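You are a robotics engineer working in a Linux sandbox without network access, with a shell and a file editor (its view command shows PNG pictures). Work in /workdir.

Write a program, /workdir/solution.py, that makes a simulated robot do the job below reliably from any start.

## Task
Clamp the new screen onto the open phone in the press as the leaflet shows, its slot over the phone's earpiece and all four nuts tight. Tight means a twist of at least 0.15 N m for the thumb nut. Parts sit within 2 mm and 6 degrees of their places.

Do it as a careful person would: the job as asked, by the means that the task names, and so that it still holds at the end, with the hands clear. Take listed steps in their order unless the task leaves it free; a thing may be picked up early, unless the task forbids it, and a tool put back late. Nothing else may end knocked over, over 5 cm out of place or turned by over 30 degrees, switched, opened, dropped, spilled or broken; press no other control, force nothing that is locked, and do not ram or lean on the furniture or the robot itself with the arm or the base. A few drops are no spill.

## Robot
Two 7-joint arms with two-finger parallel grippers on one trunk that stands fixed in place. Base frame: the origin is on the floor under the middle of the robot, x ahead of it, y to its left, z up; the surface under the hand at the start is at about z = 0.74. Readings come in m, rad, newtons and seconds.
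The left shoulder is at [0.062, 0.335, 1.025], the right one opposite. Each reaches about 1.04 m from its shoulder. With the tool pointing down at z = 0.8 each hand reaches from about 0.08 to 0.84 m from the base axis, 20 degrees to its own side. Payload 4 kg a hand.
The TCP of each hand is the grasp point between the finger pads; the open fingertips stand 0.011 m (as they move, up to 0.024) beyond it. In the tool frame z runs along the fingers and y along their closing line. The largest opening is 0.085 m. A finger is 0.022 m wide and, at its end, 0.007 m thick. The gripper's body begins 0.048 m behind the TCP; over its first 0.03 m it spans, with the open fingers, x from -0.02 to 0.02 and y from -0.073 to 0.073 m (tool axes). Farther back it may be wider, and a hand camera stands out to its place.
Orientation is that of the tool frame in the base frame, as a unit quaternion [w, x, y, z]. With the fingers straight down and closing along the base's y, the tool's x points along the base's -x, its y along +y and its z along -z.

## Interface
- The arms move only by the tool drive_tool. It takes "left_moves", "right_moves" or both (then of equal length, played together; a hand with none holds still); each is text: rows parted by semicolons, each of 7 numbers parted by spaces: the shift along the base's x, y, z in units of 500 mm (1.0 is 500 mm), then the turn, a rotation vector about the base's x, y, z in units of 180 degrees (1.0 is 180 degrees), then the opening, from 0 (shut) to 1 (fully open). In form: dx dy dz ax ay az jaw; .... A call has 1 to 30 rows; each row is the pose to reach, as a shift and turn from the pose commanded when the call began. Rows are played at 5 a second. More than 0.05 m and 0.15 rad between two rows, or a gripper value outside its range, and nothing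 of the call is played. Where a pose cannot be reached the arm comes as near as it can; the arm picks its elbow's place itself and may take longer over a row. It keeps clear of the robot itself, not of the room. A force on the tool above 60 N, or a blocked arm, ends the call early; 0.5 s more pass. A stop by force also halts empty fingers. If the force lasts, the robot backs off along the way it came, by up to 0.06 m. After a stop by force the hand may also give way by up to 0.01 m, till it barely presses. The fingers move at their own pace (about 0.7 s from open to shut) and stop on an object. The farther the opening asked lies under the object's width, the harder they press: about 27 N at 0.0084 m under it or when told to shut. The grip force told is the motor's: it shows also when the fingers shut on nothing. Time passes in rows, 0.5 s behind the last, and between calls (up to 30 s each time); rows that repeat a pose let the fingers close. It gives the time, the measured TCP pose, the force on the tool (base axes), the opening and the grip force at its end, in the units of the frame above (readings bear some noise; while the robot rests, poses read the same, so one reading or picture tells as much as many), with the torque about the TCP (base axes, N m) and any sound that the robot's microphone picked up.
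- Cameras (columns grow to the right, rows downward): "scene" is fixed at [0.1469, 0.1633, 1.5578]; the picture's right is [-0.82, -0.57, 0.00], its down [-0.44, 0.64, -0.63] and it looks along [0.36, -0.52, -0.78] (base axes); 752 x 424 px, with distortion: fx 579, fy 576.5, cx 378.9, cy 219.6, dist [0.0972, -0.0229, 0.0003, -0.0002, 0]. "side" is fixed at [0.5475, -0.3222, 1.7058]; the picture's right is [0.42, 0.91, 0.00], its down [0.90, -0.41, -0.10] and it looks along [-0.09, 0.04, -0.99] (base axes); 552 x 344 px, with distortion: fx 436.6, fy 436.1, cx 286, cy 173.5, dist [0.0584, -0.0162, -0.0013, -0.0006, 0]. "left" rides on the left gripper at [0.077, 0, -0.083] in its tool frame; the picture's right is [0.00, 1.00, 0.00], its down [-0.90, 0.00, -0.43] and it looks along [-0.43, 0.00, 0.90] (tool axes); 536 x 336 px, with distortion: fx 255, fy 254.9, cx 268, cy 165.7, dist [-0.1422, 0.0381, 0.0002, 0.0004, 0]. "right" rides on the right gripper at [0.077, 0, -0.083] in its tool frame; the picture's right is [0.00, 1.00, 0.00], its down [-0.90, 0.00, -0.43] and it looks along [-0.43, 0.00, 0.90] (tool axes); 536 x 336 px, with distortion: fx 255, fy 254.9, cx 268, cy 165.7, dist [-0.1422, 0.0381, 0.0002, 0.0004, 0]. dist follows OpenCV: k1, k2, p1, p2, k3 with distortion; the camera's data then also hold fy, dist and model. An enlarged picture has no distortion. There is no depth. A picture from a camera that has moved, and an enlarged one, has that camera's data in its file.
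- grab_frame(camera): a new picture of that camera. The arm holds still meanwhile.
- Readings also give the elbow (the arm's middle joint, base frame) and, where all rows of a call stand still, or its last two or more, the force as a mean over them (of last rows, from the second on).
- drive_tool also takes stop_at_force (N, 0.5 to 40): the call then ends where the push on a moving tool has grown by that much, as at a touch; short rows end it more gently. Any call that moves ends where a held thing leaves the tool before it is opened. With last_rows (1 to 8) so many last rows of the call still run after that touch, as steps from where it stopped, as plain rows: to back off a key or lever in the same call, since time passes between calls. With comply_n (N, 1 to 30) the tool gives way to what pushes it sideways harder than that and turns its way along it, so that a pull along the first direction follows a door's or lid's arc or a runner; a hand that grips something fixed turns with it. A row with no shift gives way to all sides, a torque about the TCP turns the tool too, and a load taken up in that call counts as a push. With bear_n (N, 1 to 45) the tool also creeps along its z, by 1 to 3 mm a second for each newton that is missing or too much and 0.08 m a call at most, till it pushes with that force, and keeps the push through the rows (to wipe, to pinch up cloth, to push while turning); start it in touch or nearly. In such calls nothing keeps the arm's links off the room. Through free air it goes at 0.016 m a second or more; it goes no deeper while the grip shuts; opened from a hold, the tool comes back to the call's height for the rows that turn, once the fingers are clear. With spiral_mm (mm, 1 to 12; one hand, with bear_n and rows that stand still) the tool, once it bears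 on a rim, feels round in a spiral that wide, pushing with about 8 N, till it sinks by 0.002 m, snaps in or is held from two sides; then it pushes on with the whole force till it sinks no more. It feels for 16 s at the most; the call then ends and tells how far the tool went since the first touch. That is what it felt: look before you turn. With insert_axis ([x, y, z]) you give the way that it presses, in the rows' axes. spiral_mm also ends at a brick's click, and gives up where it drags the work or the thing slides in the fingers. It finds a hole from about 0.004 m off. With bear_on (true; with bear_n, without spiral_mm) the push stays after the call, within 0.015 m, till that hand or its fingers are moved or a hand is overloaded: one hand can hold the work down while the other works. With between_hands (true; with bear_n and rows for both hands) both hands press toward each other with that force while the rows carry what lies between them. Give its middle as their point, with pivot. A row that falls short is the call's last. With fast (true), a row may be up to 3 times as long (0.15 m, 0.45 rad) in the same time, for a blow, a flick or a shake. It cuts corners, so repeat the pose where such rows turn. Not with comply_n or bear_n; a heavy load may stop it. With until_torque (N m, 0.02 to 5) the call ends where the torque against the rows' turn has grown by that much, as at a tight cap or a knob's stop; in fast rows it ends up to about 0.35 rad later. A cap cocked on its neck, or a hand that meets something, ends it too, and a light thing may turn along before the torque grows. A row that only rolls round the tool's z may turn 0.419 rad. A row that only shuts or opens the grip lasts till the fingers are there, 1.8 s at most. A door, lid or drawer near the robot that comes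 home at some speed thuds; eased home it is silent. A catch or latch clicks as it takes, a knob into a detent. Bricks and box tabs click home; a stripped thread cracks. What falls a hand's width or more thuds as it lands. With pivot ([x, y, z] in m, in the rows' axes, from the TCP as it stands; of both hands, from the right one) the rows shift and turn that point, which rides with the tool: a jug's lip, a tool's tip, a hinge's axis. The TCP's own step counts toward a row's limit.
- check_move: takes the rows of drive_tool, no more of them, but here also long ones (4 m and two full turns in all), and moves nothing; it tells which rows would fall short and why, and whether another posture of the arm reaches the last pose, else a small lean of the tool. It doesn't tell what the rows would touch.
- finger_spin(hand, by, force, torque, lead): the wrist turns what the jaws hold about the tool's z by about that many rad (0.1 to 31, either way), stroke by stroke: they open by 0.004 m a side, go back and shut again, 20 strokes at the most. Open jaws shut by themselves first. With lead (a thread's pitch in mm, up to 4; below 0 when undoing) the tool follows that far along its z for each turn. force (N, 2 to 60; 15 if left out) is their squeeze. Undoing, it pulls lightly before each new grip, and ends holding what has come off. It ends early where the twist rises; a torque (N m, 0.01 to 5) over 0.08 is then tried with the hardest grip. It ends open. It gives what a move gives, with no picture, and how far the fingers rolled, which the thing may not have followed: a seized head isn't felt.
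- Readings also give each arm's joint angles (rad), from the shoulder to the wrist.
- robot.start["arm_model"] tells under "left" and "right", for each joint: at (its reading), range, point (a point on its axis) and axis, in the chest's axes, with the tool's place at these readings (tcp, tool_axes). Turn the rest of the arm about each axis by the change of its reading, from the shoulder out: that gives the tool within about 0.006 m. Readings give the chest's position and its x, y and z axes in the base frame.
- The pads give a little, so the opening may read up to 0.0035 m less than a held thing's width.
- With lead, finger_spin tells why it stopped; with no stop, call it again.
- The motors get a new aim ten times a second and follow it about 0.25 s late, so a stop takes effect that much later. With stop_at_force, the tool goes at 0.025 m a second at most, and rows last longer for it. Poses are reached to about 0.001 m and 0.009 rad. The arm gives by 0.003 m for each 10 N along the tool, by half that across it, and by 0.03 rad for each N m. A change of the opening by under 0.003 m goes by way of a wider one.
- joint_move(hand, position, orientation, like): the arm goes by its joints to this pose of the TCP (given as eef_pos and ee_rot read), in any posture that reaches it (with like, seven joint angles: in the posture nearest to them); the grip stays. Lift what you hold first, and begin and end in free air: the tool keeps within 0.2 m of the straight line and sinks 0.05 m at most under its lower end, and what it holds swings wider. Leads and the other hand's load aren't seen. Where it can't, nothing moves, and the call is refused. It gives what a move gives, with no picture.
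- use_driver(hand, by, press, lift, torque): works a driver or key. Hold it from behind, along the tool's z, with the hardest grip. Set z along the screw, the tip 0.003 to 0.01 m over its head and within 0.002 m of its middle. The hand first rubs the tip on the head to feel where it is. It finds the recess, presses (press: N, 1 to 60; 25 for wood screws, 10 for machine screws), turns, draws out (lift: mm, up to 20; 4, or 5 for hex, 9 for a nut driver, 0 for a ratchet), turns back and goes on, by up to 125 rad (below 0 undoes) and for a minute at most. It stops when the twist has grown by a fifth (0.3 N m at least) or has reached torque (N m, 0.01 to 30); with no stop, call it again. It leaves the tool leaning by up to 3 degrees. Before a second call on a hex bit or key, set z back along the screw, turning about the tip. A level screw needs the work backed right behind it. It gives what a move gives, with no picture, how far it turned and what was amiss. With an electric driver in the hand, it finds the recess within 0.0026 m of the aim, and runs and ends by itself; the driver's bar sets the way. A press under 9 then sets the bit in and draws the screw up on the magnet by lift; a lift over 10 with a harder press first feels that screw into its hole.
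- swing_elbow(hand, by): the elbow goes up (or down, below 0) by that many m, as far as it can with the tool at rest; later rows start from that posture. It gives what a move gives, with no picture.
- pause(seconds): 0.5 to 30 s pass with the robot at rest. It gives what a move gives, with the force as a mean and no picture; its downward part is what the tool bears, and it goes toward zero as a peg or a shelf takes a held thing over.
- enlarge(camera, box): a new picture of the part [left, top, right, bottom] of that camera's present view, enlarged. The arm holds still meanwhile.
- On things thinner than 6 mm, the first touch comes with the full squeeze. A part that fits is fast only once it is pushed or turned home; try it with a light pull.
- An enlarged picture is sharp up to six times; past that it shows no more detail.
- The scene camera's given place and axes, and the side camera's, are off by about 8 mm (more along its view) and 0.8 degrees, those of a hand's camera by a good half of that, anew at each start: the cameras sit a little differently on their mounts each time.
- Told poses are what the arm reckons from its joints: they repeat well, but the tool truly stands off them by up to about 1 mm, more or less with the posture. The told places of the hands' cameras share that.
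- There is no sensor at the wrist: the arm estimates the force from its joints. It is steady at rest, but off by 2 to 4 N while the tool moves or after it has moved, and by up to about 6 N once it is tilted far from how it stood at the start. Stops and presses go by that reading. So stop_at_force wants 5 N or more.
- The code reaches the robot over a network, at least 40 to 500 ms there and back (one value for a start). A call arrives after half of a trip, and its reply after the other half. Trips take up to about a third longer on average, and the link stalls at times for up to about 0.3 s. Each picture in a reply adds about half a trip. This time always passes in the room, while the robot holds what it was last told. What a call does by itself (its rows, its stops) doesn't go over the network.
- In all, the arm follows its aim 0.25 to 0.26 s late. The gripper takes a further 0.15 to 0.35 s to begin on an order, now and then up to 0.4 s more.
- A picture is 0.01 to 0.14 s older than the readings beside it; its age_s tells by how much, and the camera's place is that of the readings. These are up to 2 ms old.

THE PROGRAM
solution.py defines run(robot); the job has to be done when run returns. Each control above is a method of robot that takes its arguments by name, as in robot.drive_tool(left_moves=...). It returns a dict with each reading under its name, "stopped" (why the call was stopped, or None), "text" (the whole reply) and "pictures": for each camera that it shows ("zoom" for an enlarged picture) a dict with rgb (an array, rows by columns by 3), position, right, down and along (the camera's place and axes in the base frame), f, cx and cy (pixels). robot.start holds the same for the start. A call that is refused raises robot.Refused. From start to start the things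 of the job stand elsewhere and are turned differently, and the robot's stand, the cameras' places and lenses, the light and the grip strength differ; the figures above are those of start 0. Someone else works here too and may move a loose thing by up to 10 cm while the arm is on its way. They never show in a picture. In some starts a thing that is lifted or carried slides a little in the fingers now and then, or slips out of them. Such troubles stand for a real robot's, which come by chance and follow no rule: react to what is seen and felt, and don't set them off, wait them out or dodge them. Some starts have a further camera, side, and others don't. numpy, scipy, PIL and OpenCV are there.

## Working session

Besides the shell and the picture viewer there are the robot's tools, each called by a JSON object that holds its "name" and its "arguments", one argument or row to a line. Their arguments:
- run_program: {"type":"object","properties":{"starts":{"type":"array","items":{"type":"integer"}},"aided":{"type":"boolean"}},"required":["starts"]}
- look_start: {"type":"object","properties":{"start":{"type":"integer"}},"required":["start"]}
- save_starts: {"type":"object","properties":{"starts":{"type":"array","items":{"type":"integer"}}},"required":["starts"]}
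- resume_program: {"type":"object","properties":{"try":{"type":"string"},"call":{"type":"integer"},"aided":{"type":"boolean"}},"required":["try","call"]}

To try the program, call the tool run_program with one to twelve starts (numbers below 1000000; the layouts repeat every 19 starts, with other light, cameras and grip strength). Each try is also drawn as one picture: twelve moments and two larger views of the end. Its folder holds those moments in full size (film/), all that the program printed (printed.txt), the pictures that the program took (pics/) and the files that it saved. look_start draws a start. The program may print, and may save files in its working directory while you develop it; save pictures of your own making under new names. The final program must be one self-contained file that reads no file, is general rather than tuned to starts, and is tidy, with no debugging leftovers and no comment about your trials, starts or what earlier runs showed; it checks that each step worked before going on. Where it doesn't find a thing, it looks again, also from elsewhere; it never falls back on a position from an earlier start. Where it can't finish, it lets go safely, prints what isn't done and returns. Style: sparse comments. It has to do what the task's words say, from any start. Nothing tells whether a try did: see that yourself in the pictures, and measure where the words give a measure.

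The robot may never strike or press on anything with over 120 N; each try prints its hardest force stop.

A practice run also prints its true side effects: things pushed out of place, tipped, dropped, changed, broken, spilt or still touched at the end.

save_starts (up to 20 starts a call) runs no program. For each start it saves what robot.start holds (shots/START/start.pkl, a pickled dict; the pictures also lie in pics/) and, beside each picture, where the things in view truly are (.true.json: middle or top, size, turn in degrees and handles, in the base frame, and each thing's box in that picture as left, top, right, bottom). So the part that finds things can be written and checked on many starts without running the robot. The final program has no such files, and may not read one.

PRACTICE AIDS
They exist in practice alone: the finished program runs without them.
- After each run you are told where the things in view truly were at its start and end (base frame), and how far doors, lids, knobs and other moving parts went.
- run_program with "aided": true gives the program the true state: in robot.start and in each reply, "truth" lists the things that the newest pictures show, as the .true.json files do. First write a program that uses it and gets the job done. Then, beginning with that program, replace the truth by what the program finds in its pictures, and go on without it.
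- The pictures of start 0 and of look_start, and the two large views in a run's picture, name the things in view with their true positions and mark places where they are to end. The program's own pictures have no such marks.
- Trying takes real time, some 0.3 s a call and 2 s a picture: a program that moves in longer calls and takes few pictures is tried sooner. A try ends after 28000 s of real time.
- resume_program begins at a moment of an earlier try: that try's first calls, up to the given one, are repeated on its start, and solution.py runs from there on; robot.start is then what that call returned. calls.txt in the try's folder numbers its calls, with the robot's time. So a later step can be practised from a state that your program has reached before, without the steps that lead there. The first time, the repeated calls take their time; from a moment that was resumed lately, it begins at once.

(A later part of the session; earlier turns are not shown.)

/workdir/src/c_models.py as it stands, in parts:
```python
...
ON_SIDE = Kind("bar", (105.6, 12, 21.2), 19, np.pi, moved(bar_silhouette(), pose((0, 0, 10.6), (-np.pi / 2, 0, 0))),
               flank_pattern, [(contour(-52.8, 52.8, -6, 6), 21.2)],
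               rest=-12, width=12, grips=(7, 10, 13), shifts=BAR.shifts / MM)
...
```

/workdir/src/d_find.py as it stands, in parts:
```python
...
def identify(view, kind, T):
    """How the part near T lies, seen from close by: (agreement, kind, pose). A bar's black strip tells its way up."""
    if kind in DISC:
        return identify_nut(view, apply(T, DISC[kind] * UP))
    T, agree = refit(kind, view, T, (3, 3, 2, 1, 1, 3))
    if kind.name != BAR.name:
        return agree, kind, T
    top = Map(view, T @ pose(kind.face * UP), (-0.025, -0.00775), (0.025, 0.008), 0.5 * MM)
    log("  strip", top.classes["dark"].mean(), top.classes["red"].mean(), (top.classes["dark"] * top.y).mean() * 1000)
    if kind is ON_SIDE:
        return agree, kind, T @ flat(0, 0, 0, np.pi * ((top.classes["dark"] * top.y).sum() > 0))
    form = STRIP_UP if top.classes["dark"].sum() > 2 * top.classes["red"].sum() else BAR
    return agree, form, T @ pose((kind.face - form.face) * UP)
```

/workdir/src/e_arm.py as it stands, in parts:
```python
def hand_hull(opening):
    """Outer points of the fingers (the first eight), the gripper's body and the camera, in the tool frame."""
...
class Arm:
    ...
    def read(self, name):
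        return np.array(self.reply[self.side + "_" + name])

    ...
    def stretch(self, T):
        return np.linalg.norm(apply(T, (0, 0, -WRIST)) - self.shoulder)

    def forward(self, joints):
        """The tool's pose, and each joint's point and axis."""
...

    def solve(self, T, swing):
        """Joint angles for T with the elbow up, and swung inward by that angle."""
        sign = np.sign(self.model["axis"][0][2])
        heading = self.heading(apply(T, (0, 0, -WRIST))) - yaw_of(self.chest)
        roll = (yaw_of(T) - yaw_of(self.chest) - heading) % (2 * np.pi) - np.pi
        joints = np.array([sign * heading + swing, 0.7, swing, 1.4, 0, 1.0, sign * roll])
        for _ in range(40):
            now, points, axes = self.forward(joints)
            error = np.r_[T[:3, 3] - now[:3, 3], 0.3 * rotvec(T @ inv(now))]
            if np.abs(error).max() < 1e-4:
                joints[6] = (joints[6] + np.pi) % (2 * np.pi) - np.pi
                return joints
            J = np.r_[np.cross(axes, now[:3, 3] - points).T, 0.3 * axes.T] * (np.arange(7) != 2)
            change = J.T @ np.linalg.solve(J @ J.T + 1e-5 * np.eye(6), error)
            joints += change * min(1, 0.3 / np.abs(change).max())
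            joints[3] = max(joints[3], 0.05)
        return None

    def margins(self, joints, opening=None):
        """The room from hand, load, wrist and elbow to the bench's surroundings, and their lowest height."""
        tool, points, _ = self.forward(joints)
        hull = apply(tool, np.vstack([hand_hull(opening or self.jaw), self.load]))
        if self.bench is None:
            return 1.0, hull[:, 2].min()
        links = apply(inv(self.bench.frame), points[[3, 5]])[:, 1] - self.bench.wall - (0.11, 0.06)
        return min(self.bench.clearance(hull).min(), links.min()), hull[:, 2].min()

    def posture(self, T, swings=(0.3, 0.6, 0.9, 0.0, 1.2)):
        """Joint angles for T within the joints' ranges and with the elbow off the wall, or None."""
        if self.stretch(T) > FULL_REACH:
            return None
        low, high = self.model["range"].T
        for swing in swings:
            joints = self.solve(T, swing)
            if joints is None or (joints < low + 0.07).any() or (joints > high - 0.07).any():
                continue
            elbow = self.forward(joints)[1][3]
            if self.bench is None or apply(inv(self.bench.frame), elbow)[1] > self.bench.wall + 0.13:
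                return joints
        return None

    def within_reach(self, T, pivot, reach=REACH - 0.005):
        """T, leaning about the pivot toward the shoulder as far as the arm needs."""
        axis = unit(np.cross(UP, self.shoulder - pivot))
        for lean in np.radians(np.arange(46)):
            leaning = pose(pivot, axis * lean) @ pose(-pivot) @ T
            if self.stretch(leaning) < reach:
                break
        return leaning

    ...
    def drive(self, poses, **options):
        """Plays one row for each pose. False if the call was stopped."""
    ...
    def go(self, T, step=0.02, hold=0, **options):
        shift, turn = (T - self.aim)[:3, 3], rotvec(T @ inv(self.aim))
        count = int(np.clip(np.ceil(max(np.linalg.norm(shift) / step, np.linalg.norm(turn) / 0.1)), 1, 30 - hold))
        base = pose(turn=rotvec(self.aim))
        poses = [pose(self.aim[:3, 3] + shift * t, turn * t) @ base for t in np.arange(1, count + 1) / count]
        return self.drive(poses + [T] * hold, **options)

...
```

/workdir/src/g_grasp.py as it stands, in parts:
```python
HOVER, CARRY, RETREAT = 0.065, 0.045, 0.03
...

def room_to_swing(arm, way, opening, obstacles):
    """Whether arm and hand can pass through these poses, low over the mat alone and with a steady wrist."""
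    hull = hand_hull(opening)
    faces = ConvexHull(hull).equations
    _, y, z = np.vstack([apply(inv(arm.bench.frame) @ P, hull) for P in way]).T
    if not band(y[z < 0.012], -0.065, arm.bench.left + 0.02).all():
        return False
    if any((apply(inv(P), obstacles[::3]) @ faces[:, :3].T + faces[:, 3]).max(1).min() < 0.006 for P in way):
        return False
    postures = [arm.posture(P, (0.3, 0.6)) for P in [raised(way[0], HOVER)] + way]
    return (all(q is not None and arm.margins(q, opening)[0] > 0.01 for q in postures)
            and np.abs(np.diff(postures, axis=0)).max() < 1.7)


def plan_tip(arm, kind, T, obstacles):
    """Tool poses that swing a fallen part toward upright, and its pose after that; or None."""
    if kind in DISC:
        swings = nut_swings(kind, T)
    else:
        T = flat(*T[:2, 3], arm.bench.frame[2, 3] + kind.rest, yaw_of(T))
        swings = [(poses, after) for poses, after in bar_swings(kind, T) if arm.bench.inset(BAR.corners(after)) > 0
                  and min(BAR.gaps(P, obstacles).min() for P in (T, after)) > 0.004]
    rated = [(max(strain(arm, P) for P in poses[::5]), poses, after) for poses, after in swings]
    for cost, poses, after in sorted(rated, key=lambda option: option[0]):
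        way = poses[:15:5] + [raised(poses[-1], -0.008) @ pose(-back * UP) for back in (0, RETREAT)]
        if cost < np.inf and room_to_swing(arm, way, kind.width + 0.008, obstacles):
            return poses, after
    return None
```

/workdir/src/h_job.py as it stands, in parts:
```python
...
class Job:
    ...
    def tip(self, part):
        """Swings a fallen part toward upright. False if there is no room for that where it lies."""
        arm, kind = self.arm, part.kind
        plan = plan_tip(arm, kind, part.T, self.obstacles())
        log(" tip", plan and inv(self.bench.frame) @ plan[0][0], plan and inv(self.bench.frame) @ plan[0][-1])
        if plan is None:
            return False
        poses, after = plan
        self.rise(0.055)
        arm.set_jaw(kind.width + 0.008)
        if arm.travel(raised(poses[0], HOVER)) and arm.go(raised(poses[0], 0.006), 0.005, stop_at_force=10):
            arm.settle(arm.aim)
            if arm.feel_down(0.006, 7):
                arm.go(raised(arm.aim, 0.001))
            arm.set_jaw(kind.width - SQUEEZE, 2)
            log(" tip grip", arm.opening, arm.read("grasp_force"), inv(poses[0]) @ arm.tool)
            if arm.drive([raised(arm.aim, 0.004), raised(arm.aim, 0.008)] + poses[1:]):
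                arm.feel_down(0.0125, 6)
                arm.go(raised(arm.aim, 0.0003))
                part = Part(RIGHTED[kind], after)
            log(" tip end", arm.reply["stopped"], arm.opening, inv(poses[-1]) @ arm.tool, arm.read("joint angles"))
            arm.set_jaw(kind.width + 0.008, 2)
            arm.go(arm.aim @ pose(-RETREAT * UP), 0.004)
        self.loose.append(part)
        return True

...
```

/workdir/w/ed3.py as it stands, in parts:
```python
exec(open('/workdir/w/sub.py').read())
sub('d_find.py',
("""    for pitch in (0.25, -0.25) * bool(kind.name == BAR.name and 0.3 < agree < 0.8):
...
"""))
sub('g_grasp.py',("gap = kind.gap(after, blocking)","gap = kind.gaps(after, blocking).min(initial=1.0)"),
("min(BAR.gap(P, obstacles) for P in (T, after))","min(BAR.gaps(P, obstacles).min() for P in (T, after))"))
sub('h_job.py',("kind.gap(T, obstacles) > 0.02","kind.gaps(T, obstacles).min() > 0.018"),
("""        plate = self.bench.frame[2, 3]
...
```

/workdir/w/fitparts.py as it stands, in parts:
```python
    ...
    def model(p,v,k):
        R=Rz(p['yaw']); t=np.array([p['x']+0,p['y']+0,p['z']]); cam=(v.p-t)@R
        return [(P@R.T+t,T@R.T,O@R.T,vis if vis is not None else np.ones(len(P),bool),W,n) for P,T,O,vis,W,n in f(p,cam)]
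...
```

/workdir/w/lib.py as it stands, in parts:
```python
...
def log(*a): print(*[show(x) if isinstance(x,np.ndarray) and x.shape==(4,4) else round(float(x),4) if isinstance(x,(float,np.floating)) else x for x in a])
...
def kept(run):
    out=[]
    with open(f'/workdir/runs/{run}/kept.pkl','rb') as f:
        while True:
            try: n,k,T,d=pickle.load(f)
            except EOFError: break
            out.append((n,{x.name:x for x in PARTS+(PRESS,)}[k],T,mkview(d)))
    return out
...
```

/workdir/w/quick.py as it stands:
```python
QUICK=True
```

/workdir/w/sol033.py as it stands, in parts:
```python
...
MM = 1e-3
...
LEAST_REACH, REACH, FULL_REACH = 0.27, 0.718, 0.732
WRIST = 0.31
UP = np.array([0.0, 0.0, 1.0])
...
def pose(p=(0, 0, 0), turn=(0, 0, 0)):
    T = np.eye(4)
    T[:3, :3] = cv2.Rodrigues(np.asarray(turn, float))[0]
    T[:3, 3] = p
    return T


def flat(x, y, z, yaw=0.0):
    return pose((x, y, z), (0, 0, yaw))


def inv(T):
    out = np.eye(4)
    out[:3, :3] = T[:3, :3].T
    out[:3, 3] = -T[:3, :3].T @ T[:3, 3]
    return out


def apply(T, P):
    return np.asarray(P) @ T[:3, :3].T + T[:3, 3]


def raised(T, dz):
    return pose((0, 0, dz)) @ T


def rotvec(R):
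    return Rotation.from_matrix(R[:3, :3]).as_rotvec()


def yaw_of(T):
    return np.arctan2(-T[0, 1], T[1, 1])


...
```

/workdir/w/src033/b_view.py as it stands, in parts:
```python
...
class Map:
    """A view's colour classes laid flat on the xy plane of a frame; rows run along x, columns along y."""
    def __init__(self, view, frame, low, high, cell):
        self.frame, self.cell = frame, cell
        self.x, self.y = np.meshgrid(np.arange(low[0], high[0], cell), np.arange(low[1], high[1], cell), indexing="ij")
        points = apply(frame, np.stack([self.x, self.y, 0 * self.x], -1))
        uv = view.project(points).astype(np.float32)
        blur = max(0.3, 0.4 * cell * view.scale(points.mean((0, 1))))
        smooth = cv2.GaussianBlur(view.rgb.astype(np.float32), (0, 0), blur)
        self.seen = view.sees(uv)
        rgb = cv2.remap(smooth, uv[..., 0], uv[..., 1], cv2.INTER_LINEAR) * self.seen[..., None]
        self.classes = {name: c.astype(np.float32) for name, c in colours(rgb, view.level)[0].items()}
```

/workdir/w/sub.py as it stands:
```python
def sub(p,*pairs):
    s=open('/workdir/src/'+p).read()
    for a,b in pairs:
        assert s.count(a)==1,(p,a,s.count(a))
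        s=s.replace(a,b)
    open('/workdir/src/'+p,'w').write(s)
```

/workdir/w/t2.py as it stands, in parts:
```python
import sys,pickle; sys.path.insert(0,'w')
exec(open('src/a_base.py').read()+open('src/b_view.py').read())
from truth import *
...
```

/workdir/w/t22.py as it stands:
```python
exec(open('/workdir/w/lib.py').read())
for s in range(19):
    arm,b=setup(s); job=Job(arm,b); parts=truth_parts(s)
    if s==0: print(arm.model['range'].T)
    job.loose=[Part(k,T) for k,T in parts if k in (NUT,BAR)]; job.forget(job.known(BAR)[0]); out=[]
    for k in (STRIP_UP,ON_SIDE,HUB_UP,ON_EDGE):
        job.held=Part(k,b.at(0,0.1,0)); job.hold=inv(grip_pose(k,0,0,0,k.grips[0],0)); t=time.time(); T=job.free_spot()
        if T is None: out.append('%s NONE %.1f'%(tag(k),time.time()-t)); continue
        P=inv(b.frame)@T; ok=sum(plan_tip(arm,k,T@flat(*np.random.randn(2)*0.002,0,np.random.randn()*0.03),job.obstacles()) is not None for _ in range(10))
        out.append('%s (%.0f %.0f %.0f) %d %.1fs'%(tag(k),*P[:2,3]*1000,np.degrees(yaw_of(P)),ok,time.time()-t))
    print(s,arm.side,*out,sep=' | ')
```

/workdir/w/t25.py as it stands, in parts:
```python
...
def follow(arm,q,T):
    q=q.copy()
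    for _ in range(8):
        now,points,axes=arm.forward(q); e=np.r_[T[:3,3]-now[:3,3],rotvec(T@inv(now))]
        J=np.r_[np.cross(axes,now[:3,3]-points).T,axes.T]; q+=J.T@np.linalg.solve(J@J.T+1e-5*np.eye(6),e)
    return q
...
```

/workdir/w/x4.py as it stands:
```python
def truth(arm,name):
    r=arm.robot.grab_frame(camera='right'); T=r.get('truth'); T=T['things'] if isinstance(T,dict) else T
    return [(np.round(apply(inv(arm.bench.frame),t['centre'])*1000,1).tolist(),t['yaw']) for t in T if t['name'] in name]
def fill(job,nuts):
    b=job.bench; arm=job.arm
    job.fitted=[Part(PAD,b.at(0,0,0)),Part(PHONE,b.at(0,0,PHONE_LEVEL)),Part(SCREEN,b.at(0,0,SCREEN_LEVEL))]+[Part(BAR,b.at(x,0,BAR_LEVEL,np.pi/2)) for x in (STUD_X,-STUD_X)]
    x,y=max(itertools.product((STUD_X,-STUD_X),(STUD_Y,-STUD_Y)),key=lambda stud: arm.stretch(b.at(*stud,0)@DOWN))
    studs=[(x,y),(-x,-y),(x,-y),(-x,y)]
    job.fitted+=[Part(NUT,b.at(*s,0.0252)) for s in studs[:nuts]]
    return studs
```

```bash
cd /workdir && cat > w/ed4.py <<'EOF'
exec(open('/workdir/w/sub.py').read())
s=open('/workdir/src/e_arm.py').read()
a=s.index("    def solve(self"); b=s.index("    def margins")
s=s[:a]+'''    def follow(self, joints, T, movable=1):
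        """The joint angles for T that need the least motion from these, as the arm takes them in rows; or None."""
        for _ in range(40):
            now, points, axes = self.forward(joints)
            error = np.r_[T[:3, 3] - now[:3, 3], 0.3 * rotvec(T @ inv(now))]
            if np.abs(error).max() < 1e-4:
                return joints
            J = np.r_[np.cross(axes, now[:3, 3] - points).T, 0.3 * axes.T] * movable
            change = J.T @ np.linalg.solve(J @ J.T + 1e-5 * np.eye(6), error)
            joints = joints + change * min(1, 0.3 / np.abs(change).max())
            joints[3] = max(joints[3], 0.05)
        return None

    def solve(self, T, swing):
        """Joint angles for T with the elbow up, and swung inward by that angle; or None."""
        sign = np.sign(self.model["axis"][0][2])
        heading = self.heading(apply(T, (0, 0, -WRIST))) - yaw_of(self.chest)
        roll = (yaw_of(T) - yaw_of(self.chest) - heading) % (2 * np.pi) - np.pi
        guess = np.array([sign * heading + swing, 0.7, swing, 1.4, 0, 1.0, sign * roll])
        joints = self.follow(guess, T, np.arange(7) != 2)
        return None if joints is None else np.r_[joints[:6], (joints[6] + np.pi) % (2 * np.pi) - np.pi]

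    def allows(self, joints):
        """Whether these are joint angles within their ranges and with the elbow off the wall."""
        low, high = self.model["range"].T
        if joints is None or (joints < low + 0.07).any() or (joints > high - 0.07).any():
            return False
        return self.bench is None or apply(inv(self.bench.frame), self.forward(joints)[1][3])[1] > self.bench.wall + 0.13

'''+s[b:]
a=s.index("    def posture(self"); b=s.index("    def within_reach")
s=s[:a]+'''    def posture(self, T):
        """Allowed joint angles for T, or None."""
        if self.stretch(T) > FULL_REACH:
            return None
        return next(filter(self.allows, (self.solve(T, swing) for swing in (0.3, 0.6, 0.9, 0.0, 1.2))), None)

'''+s[b:]
open('/workdir/src/e_arm.py','w').write(s)
sub('g_grasp.py',
('''def room_to_swing(arm, way, opening, obstacles):
    """Whether arm and hand can pass through these poses, low over the mat alone and with a steady wrist."""
    hull = hand_hull(opening)
    faces = ConvexHull(hull).equations
''','''def room_to_swing(arm, poses, opening, obstacles):
    """Whether arm and hand can pass through these poses and draw back; the hand may be low over the mat alone."""
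    hull, end = hand_hull(opening), [raised(poses[-1], -0.008) @ pose(-back * UP) for back in (0, RETREAT)]
    faces, way = ConvexHull(hull).equations, poses[:-1:5] + end
'''),
("""    postures = [arm.posture(P, (0.3, 0.6)) for P in [raised(way[0], HOVER)] + way]
    return (all(q is not None and arm.margins(q, opening)[0] > 0.01 for q in postures)
            and np.abs(np.diff(postures, axis=0)).max() < 1.7)
""","""    joints = arm.posture(raised(poses[0], HOVER))
    for P in poses + end:
        joints = arm.follow(joints, P) if arm.allows(joints) else None
        if joints is None or arm.margins(joints, opening)[0] < 0.01:
            return False
    return True
"""),
("""        way = poses[:15:5] + [raised(poses[-1], -0.008) @ pose(-back * UP) for back in (0, RETREAT)]
        if cost < np.inf and room_to_swing(arm, way,""","""        if cost < np.inf and room_to_swing(arm, poses,"""))
sub('b_view.py',("""        self.classes = {""","""        self.brightness = rgb.sum(2) + 1
        self.classes = {"""))
sub('d_find.py',("""    top = Map(view, T @ pose(kind.face * UP), (-0.025, -0.00775), (0.025, 0.008), 0.5 * MM)
    log("  strip", top.classes["dark"].mean(), top.classes["red"].mean(), (top.classes["dark"] * top.y).mean() * 1000)
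    if kind is ON_SIDE:
        return agree, kind, T @ flat(0, 0, 0, np.pi * ((top.classes["dark"] * top.y).sum() > 0))
""","""    top = Map(view, T @ pose(kind.face * UP), (-0.025, -0.00825), (0.025, 0.0085), 0.5 * MM)
    if kind is ON_SIDE:
        # The strip is a narrow dark line beside the body, unlike a shadow.
        right, left = (np.median(top.brightness[:, ::way][:, 0] / top.brightness[:, ::way][:, 4]) for way in (1, -1))
        log("  strip", right, left)
        return agree, kind, T @ flat(0, 0, 0, np.pi * (left > right))
"""))
sub('h_job.py',("""            if arm.drive([raised(arm.aim, 0.004), raised(arm.aim, 0.008)] + poses[1:]):
""","""            swung = arm.drive([raised(arm.aim, 0.004), raised(arm.aim, 0.008)] + poses[1:])
            if swung:
"""),("""            arm.go(arm.aim @ pose(-RETREAT * UP), 0.004)
""","""            arm.go(arm.aim @ pose(-RETREAT * swung * UP), 0.004)
"""))
EOF
python3 w/ed4.py; cat > w/t26.py <<'EOF'
exec(open('/workdir/w/lib.py').read())
for run,ns in (('034_start126',(22,40,57)),('036_start134',(23,40,106,123))):
    for n,k,T,v in kept(run):
        if n in ns: identify(v,ON_SIDE,T)
EOF
python3 w/t26.py; python3 w/t22.py
```

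```text
  strip 0.4047 1.064
  strip 1.1402 3.0901
  strip 1.195 2.8285
  strip 1.0423 4.3906
  strip 1.3265 2.6042
  strip 1.6863 1.0414
  strip 1.4326 1.0292
[[-3.05 -2.2  -3.05  0.03 -3.05 -2.04 -3.05]
 [ 3.05  2.2   3.05  2.53  3.05  2.04  3.05]]
0 | right | UNDER (-70 190 150) 10 0.7s | SIDE (-10 130 -105) 10 0.5s | HUB (-40 130 -150) 10 0.9s | EDGE (-100 220 105) 10 1.7s
1 | right | UNDER (-70 190 135) 10 1.7s | SIDE (-40 190 -150) 10 0.7s | HUB (-40 160 180) 9 1.2s | EDGE (-40 160 -30) 8 0.9s
2 | right | UNDER (-40 220 -15) 7 2.8s | SIDE (20 190 -120) 10 0.5s | HUB (-10 220 -150) 10 1.0s | EDGE (-10 220 105) 9 1.4s
3 | right | UNDER (-10 160 135) 10 1.0s | SIDE (20 130 -90) 10 0.8s | HUB (-10 220 -150) 10 0.8s | EDGE (-10 220 90) 10 0.7s
4 | right | UNDER (-100 160 135) 8 1.0s | SIDE (-130 190 -150) 10 0.6s | HUB (-130 190 -150) 10 0.8s | EDGE (-130 190 150) 10 0.6s
5 | right | UNDER (-130 160 -75) 10 1.1s | SIDE (-130 190 -150) 10 0.6s | HUB (-130 190 -150) 10 0.7s | EDGE (-130 190 150) 10 0.6s
6 | right | UNDER (-100 160 135) 10 1.3s | SIDE (-100 130 -165) 10 0.6s | HUB (-130 190 -150) 10 0.9s | EDGE (-130 190 150) 10 0.7s
7 | right | UNDER (-100 190 150) 10 1.2s | SIDE (-40 100 -165) 10 0.5s | HUB (-100 190 -135) 10 0.9s | EDGE (-70 160 -30) 10 0.6s
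8 | left | UNDER (-10 160 -150) 10 0.8s | SIDE (-10 160 135) 10 0.5s | HUB (20 220 150) 10 1.2s | EDGE (-40 130 -165) 10 0.7s
9 | right | UNDER (-10 190 135) 10 0.7s | SIDE (-10 190 -150) 10 0.7s | HUB (-100 220 -150) 10 2.2s | EDGE (-40 220 150) 10 0.9s
10 | right | UNDER (-100 190 165) 8 1.9s | SIDE (-10 190 -150) 10 0.4s | HUB (-100 220 -150) 10 1.6s | EDGE (-70 220 75) 10 1.1s
11 | right | UNDER (-10 190 135) 10 1.1s | SIDE (-10 130 -165) 10 0.5s | HUB (-70 220 -150) 9 1.0s | EDGE (-70 220 135) 10 0.8s
12 | right | UNDER (-40 190 150) 10 0.9s | SIDE (20 190 -90) 10 0.5s | HUB (-10 160 -150) 10 0.9s | EDGE (-10 160 -30) 10 0.9s
13 | right | UNDER (-130 160 120) 7 2.9s | SIDE (50 220 -0) 10 0.5s | HUB (-100 220 -150) 10 1.8s | EDGE (20 220 120) 10 1.0s
14 | right | UNDER (-70 160 135) 9 3.6s | SIDE (50 190 -120) 10 0.5s | HUB (20 220 -150) 10 0.7s | EDGE (20 220 90) 10 0.7s
15 | right | UNDER NONE 1.8 | SIDE (-100 130 180) 10 0.5s | HUB (-160 130 -150) 10 1.3s | EDGE (-130 130 60) 10 0.8s
16 | right | UNDER (-70 190 135) 10 1.0s | SIDE (-40 190 -165) 10 0.5s | HUB (-70 220 -150) 10 0.9s | EDGE (-70 220 120) 10 0.8s
17 | right | UNDER (-160 160 -90) 10 0.9s | SIDE (-100 130 -120) 10 0.5s | HUB (-130 130 -165) 8 0.9s | EDGE (-160 130 150) 10 1.5s
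18 | right | UNDER (-160 160 -75) 9 1.8s | SIDE (-10 130 180) 10 0.6s | HUB (-130 130 -165) 10 1.8s | EDGE (-40 190 150) 10 0.6s
```

```bash
cd /workdir && python3 - <<'EOF'
exec(open('/workdir/w/sub.py').read())
sub('d_find.py',("""        # The strip is a narrow dark line beside the body, unlike a shadow.
        right, left = (np.median(top.brightness[:, ::way][:, 0] / top.brightness[:, ::way][:, 4]) for way in (1, -1))
""","""        # Unlike a shadow, the strip ends sharply, 2 mm from the body.
        shade = np.log(top.brightness)
        right, left = (abs(np.median(shade[:, beyond] - shade[:, on])) for beyond, on in ((0, 4), (-1, -5)))
"""))
EOF
python3 w/t26.py; sh build.sh w/quick.py w/resume.py w/x4.py w/x9.py
```

```text
  strip 0.9046 0.062
  strip 0.1312 1.1282
  strip 0.1781 1.0397
  strip 0.0414 1.4794
  strip 0.2825 0.9571
  strip 0.5223 0.0405
  strip 0.3595 0.0288
1768 solution.py
```

{"name": "resume_program", "arguments": {
  "try": "032_start127",
  "call": 39
}}

```text
start 127: the program ran to its end; ended at 349 s after 133 calls; force stops 0; side effects: none; picture: runs/037_start127/film.png
truly, at the start (base frame, m): press pad middle [0.391, -0.508, 0.755], turned -87.0 degrees; open phone middle [0.379, -0.162, 0.746], turned 117.0 degrees; new screen middle [0.543, -0.504, 0.754], turned -91.0 degrees; pressure bar middle [0.568, -0.174, 0.748], turned 37.0 degrees; pressure bar middle [0.486, -0.233, 0.748], turned 93.0 degrees; thumb nut middle [0.35, -0.314, 0.749], turned 24.0 degrees; thumb nut middle [0.611, -0.419, 0.749], turned -101.0 degrees; thumb nut middle [0.362, -0.368, 0.749], turned -95.0 degrees; thumb nut middle [0.489, -0.083, 0.747], turned -115.0 degrees; long parts mat middle [0.467, -0.506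, 0.747], turned -89.0 degrees; yellow patch lead middle [0.438, -0.025, 0.742]; white patch lead middle [0.439, 0.083, 0.742]; yellow usb plug middle [0.557, -0.047, 0.744], turned -90.0 degrees; yellow barrel plug middle [0.558, -0.003, 0.745], turned -90.0 degrees; white usb plug middle [0.557, 0.061, 0.744], turned -90.0 degrees; white usb-c plug middle [0.558, 0.105, 0.743], turned -90.0 degrees
truly, at the end (base frame, m): press pad middle [0.52, -0.355, 0.756], turned -90.0 degrees; open phone middle [0.379, -0.162, 0.746], turned 117.0 degrees; new screen middle [0.545, -0.509, 0.754], turned -92.0 degrees; pressure bar middle [0.568, -0.174, 0.748], turned 37.0 degrees; pressure bar middle [0.486, -0.233, 0.748], turned 93.0 degrees; thumb nut middle [0.35, -0.314, 0.749], turned 24.0 degrees; thumb nut middle [0.624, -0.423, 0.749], turned -70.0 degrees; thumb nut middle [0.362, -0.368, 0.749], turned -95.0 degrees; thumb nut middle [0.489, -0.083, 0.747], turned -115.0 degrees; long parts mat middle [0.469, -0.51, 0.747], turned -90.0 degrees; leaflet middle [0.739, -0.335, 0.875], turned -90.0 degrees; yellow usb plug middle [0.557, -0.047, 0.744], turned -90.0 degrees; yellow patch lead middle [0.438, -0.025, 0.742]; blue patch lead middle [0.438, 0.191, 0.743]; yellow barrel plug middle [0.558, -0.003, 0.745], turned -90.0 degrees
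032_start127 0
DONE
```

{"name": "resume_program", "arguments": {
  "try": "032_start133",
  "call": 37
}}

```text
start 133: the program ran to its end; ended at 192 s after 59 calls; force stops 0; side effects: none; picture: runs/038_start133/film.png
truly, at the start (base frame, m): press pad middle [0.434, -0.419, 0.755], turned -84.0 degrees; open phone middle [0.4, -0.197, 0.746], turned 175.0 degrees; new screen middle [0.586, -0.409, 0.754], turned -88.0 degrees; pressure bar middle [0.537, -0.162, 0.748], turned 175.0 degrees; pressure bar middle [0.653, -0.153, 0.748], turned 97.0 degrees; thumb nut middle [0.627, -0.037, 0.749], turned 94.0 degrees; thumb nut middle [0.603, -0.099, 0.749], turned 172.0 degrees; thumb nut middle [0.441, -0.293, 0.749], turned -13.0 degrees; thumb nut middle [0.526, -0.025, 0.749], turned -78.0 degrees; long parts mat middle [0.51, -0.414, 0.747], turned -86.0 degrees; yellow patch lead middle [0.488, 0.075, 0.742]; white patch lead middle [0.489, 0.183, 0.742]; yellow usb plug middle [0.607, 0.053, 0.744], turned -90.0 degrees; yellow barrel plug middle [0.608, 0.097, 0.745], turned -90.0 degrees; leaflet middle [0.789, -0.235, 0.875], turned -90.0 degrees
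truly, at the end (base frame, m): press pad middle [0.57, -0.255, 0.756], turned -90.0 degrees; open phone middle [0.4, -0.197, 0.746], turned 175.0 degrees; new screen middle [0.586, -0.409, 0.754], turned -88.0 degrees; pressure bar middle [0.537, -0.162, 0.748], turned 175.0 degrees; pressure bar middle [0.653, -0.153, 0.748], turned 97.0 degrees; thumb nut middle [0.627, -0.037, 0.749], turned 94.0 degrees; thumb nut middle [0.603, -0.099, 0.749], turned 172.0 degrees; thumb nut middle [0.441, -0.293, 0.749], turned -13.0 degrees; thumb nut middle [0.526, -0.025, 0.749], turned -78.0 degrees; long parts mat middle [0.51, -0.414, 0.747], turned -86.0 degrees; leaflet middle [0.789, -0.235, 0.875], turned -90.0 degrees; yellow usb plug middle [0.607, 0.053, 0.744], turned -90.0 degrees; yellow patch lead middle [0.488, 0.075, 0.742]; blue patch lead middle [0.488, 0.291, 0.743]; yellow barrel plug middle [0.608, 0.097, 0.745], turned -90.0 degrees; white patch lead middle [0.489, 0.183, 0.742]
032_start133 0
DONE
```

{"name": "resume_program", "arguments": {
  "try": "032_start129",
  "call": 60
}}

```text
start 129: the program ran to its end; ended at 834 s after 279 calls; force stops 0; side effects: none; picture: runs/039_start129/film.png
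truly, at the start (base frame, m): press pad middle [0.543, -0.38, 0.755], turned -86.0 degrees; open phone middle [0.572, -0.123, 0.746], turned -92.0 degrees; new screen middle [0.695, -0.375, 0.754], turned -90.0 degrees; pressure bar middle [0.721, -0.081, 0.748], turned -138.0 degrees; pressure bar middle [0.556, -0.237, 0.748], turned -103.0 degrees; thumb nut middle [0.665, -0.163, 0.749], turned 1.0 degrees; thumb nut middle [0.642, -0.063, 0.749], turned 6.0 degrees; thumb nut middle [0.486, -0.221, 0.749], turned 107.0 degrees; thumb nut middle [0.517, -0.052, 0.749], turned 28.0 degrees; blue patch lead middle [0.588, 0.291, 0.743]; long parts mat middle [0.619, -0.377, 0.747], turned -88.0 degrees; blue network plug middle [0.709, 0.313, 0.745], turned -90.0 degrees; focus bracket middle [0.61, 0.794, 0.764], turned -84.0 degrees; blue network plug middle [0.709, 0.269, 0.745], turned -90.0 degrees
truly, at the end (base frame, m): press pad middle [0.67, -0.255, 0.756], turned -90.0 degrees; open phone middle [0.716, -0.161, 0.746], turned -90.0 degrees; new screen middle [0.695, -0.375, 0.754], turned -90.0 degrees; pressure bar middle [0.721, -0.081, 0.748], turned -138.0 degrees; pressure bar middle [0.555, -0.243, 0.748], turned -107.0 degrees; thumb nut middle [0.791, -0.17, 0.749], turned 14.0 degrees; thumb nut middle [0.642, -0.063, 0.749], turned 6.0 degrees; thumb nut middle [0.486, -0.221, 0.749], turned 107.0 degrees; thumb nut middle [0.517, -0.052, 0.749], turned 28.0 degrees; long parts mat middle [0.619, -0.377, 0.747], turned -88.0 degrees; leaflet middle [0.897, -0.244, 0.875], turned -92.0 degrees; blue patch lead middle [0.588, 0.291, 0.743]; yellow usb plug middle [0.707, 0.053, 0.744], turned -90.0 degrees; yellow patch lead middle [0.588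, 0.075, 0.742]; blue network plug middle [0.709, 0.313, 0.745], turned -90.0 degrees; focus bracket middle [0.61, 0.794, 0.764], turned -84.0 degrees
032_start129 1
TROUBLE the phone could not be put in its place
```

{"name": "resume_program", "arguments": {
  "try": "032_start130",
  "call": 158
}}

```text
start 130: the program ran to its end; ended at 379 s after 47 calls; force stops 0; side effects: none; picture: runs/040_start130/film.png
truly, at the start (base frame, m): press pad middle [0.496, -0.487, 0.755], turned -95.0 degrees; open phone middle [0.495, -0.151, 0.746], turned -124.0 degrees; new screen middle [0.647, -0.507, 0.754], turned -99.0 degrees; pressure bar middle [0.626, -0.191, 0.748], turned -94.0 degrees; pressure bar middle [0.699, -0.191, 0.748], turned -106.0 degrees; thumb nut middle [0.62, -0.099, 0.749], turned -102.0 degrees; thumb nut middle [0.693, -0.094, 0.748], turned -38.0 degrees; thumb nut middle [0.495, -0.337, 0.749], turned 144.0 degrees; thumb nut middle [0.47, -0.289, 0.749], turned 170.0 degrees; yellow patch lead middle [0.538, -0.025, 0.742]; yellow usb plug middle [0.657, -0.047, 0.744], turned -90.0 degrees; yellow barrel plug middle [0.658, -0.003, 0.745], turned -90.0 degrees; white patch lead middle [0.539, 0.083, 0.742]; white usb plug middle [0.657, 0.061, 0.744], turned -90.0 degrees; white usb-c plug middle [0.658, 0.105, 0.743], turned -90.0 degrees; blue patch lead middle [0.538, 0.191, 0.743]
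truly, at the end (base frame, m): press pad middle [0.62, -0.354, 0.756], turned -90.0 degrees; open phone middle [0.62, -0.354, 0.762], turned -90.0 degrees; new screen middle [0.62, -0.354, 0.766], turned -90.0 degrees; pressure bar middle [0.626, -0.19, 0.748], turned -95.0 degrees; pressure bar middle [0.699, -0.191, 0.748], turned -106.0 degrees; thumb nut middle [0.62, -0.099, 0.749], turned -102.0 degrees; thumb nut middle [0.693, -0.094, 0.748], turned -38.0 degrees; thumb nut middle [0.495, -0.337, 0.749], turned 144.0 degrees; thumb nut middle [0.47, -0.289, 0.749], turned 170.0 degrees; long parts mat middle [0.572, -0.497, 0.747], turned -97.0 degrees; leaflet middle [0.839, -0.335, 0.875], turned -90.0 degrees; yellow usb plug middle [0.657, -0.047, 0.744], turned -90.0 degrees; yellow patch lead middle [0.538, -0.025, 0.742]; yellow barrel plug middle [0.658, -0.003, 0.745], turned -90.0 degrees
032_start130 2
DONE
```

{"name": "resume_program", "arguments": {
  "try": "032_start132",
  "call": 141
}}

```text
start 132: the program ran to its end; ended at 5398 s after 930 calls; force stops 0; side effects: none; picture: runs/041_start132/film.png
truly, at the start (base frame, m): press pad middle [0.459, -0.375, 0.755], turned -90.0 degrees; open phone middle [0.436, -0.151, 0.746], turned -95.0 degrees; new screen middle [0.611, -0.38, 0.754], turned -94.0 degrees; pressure bar middle [0.628, -0.14, 0.748], turned -90.0 degrees; pressure bar middle [0.5, 0.001, 0.748], turned 13.0 degrees; thumb nut middle [0.558, -0.167, 0.749], turned -69.0 degrees; thumb nut middle [0.417, -0.282, 0.749], turned -36.0 degrees; thumb nut middle [0.446, -0.228, 0.749], turned -62.0 degrees; thumb nut middle [0.45, -0.07, 0.749], turned 172.0 degrees; yellow usb plug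 middle [0.607, 0.053, 0.744], turned -90.0 degrees; long parts mat middle [0.535, -0.378, 0.747], turned -92.0 degrees; yellow patch lead middle [0.488, 0.075, 0.742]; yellow barrel plug middle [0.608, 0.097, 0.745], turned -90.0 degrees; white usb plug middle [0.607, 0.161, 0.744], turned -90.0 degrees; white patch lead middle [0.489, 0.183, 0.742]; white usb-c plug middle [0.608, 0.205, 0.743], turned -90.0 degrees
truly, at the end (base frame, m): press pad middle [0.57, -0.255, 0.756], turned -90.0 degrees; open phone middle [0.57, -0.255, 0.762], turned -90.0 degrees; new screen middle [0.597, -0.327, 0.753], turned -92.0 degrees; pressure bar middle [0.628, -0.14, 0.748], turned -90.0 degrees; pressure bar middle [0.5, 0.001, 0.748], turned 13.0 degrees; thumb nut middle [0.558, -0.167, 0.749], turned -69.0 degrees; thumb nut middle [0.417, -0.282, 0.749], turned -36.0 degrees; thumb nut middle [0.446, -0.228, 0.749], turned -62.0 degrees; thumb nut middle [0.45, -0.07, 0.749], turned 172.0 degrees; long parts mat middle [0.541, -0.369, 0.747], turned -92.0 degrees; leaflet middle [0.794, -0.264, 0.875], turned -90.0 degrees; yellow usb plug middle [0.607, 0.053, 0.744], turned -90.0 degrees; yellow patch lead middle [0.488, 0.075, 0.742]; blue patch lead middle [0.488, 0.291, 0.743]; yellow barrel plug middle [0.608, 0.097, 0.745], turned -90.0 degrees; white patch lead middle [0.489, 0.183, 0.742]
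032_start132 2
TROUBLE the screen could not be put in its place
```

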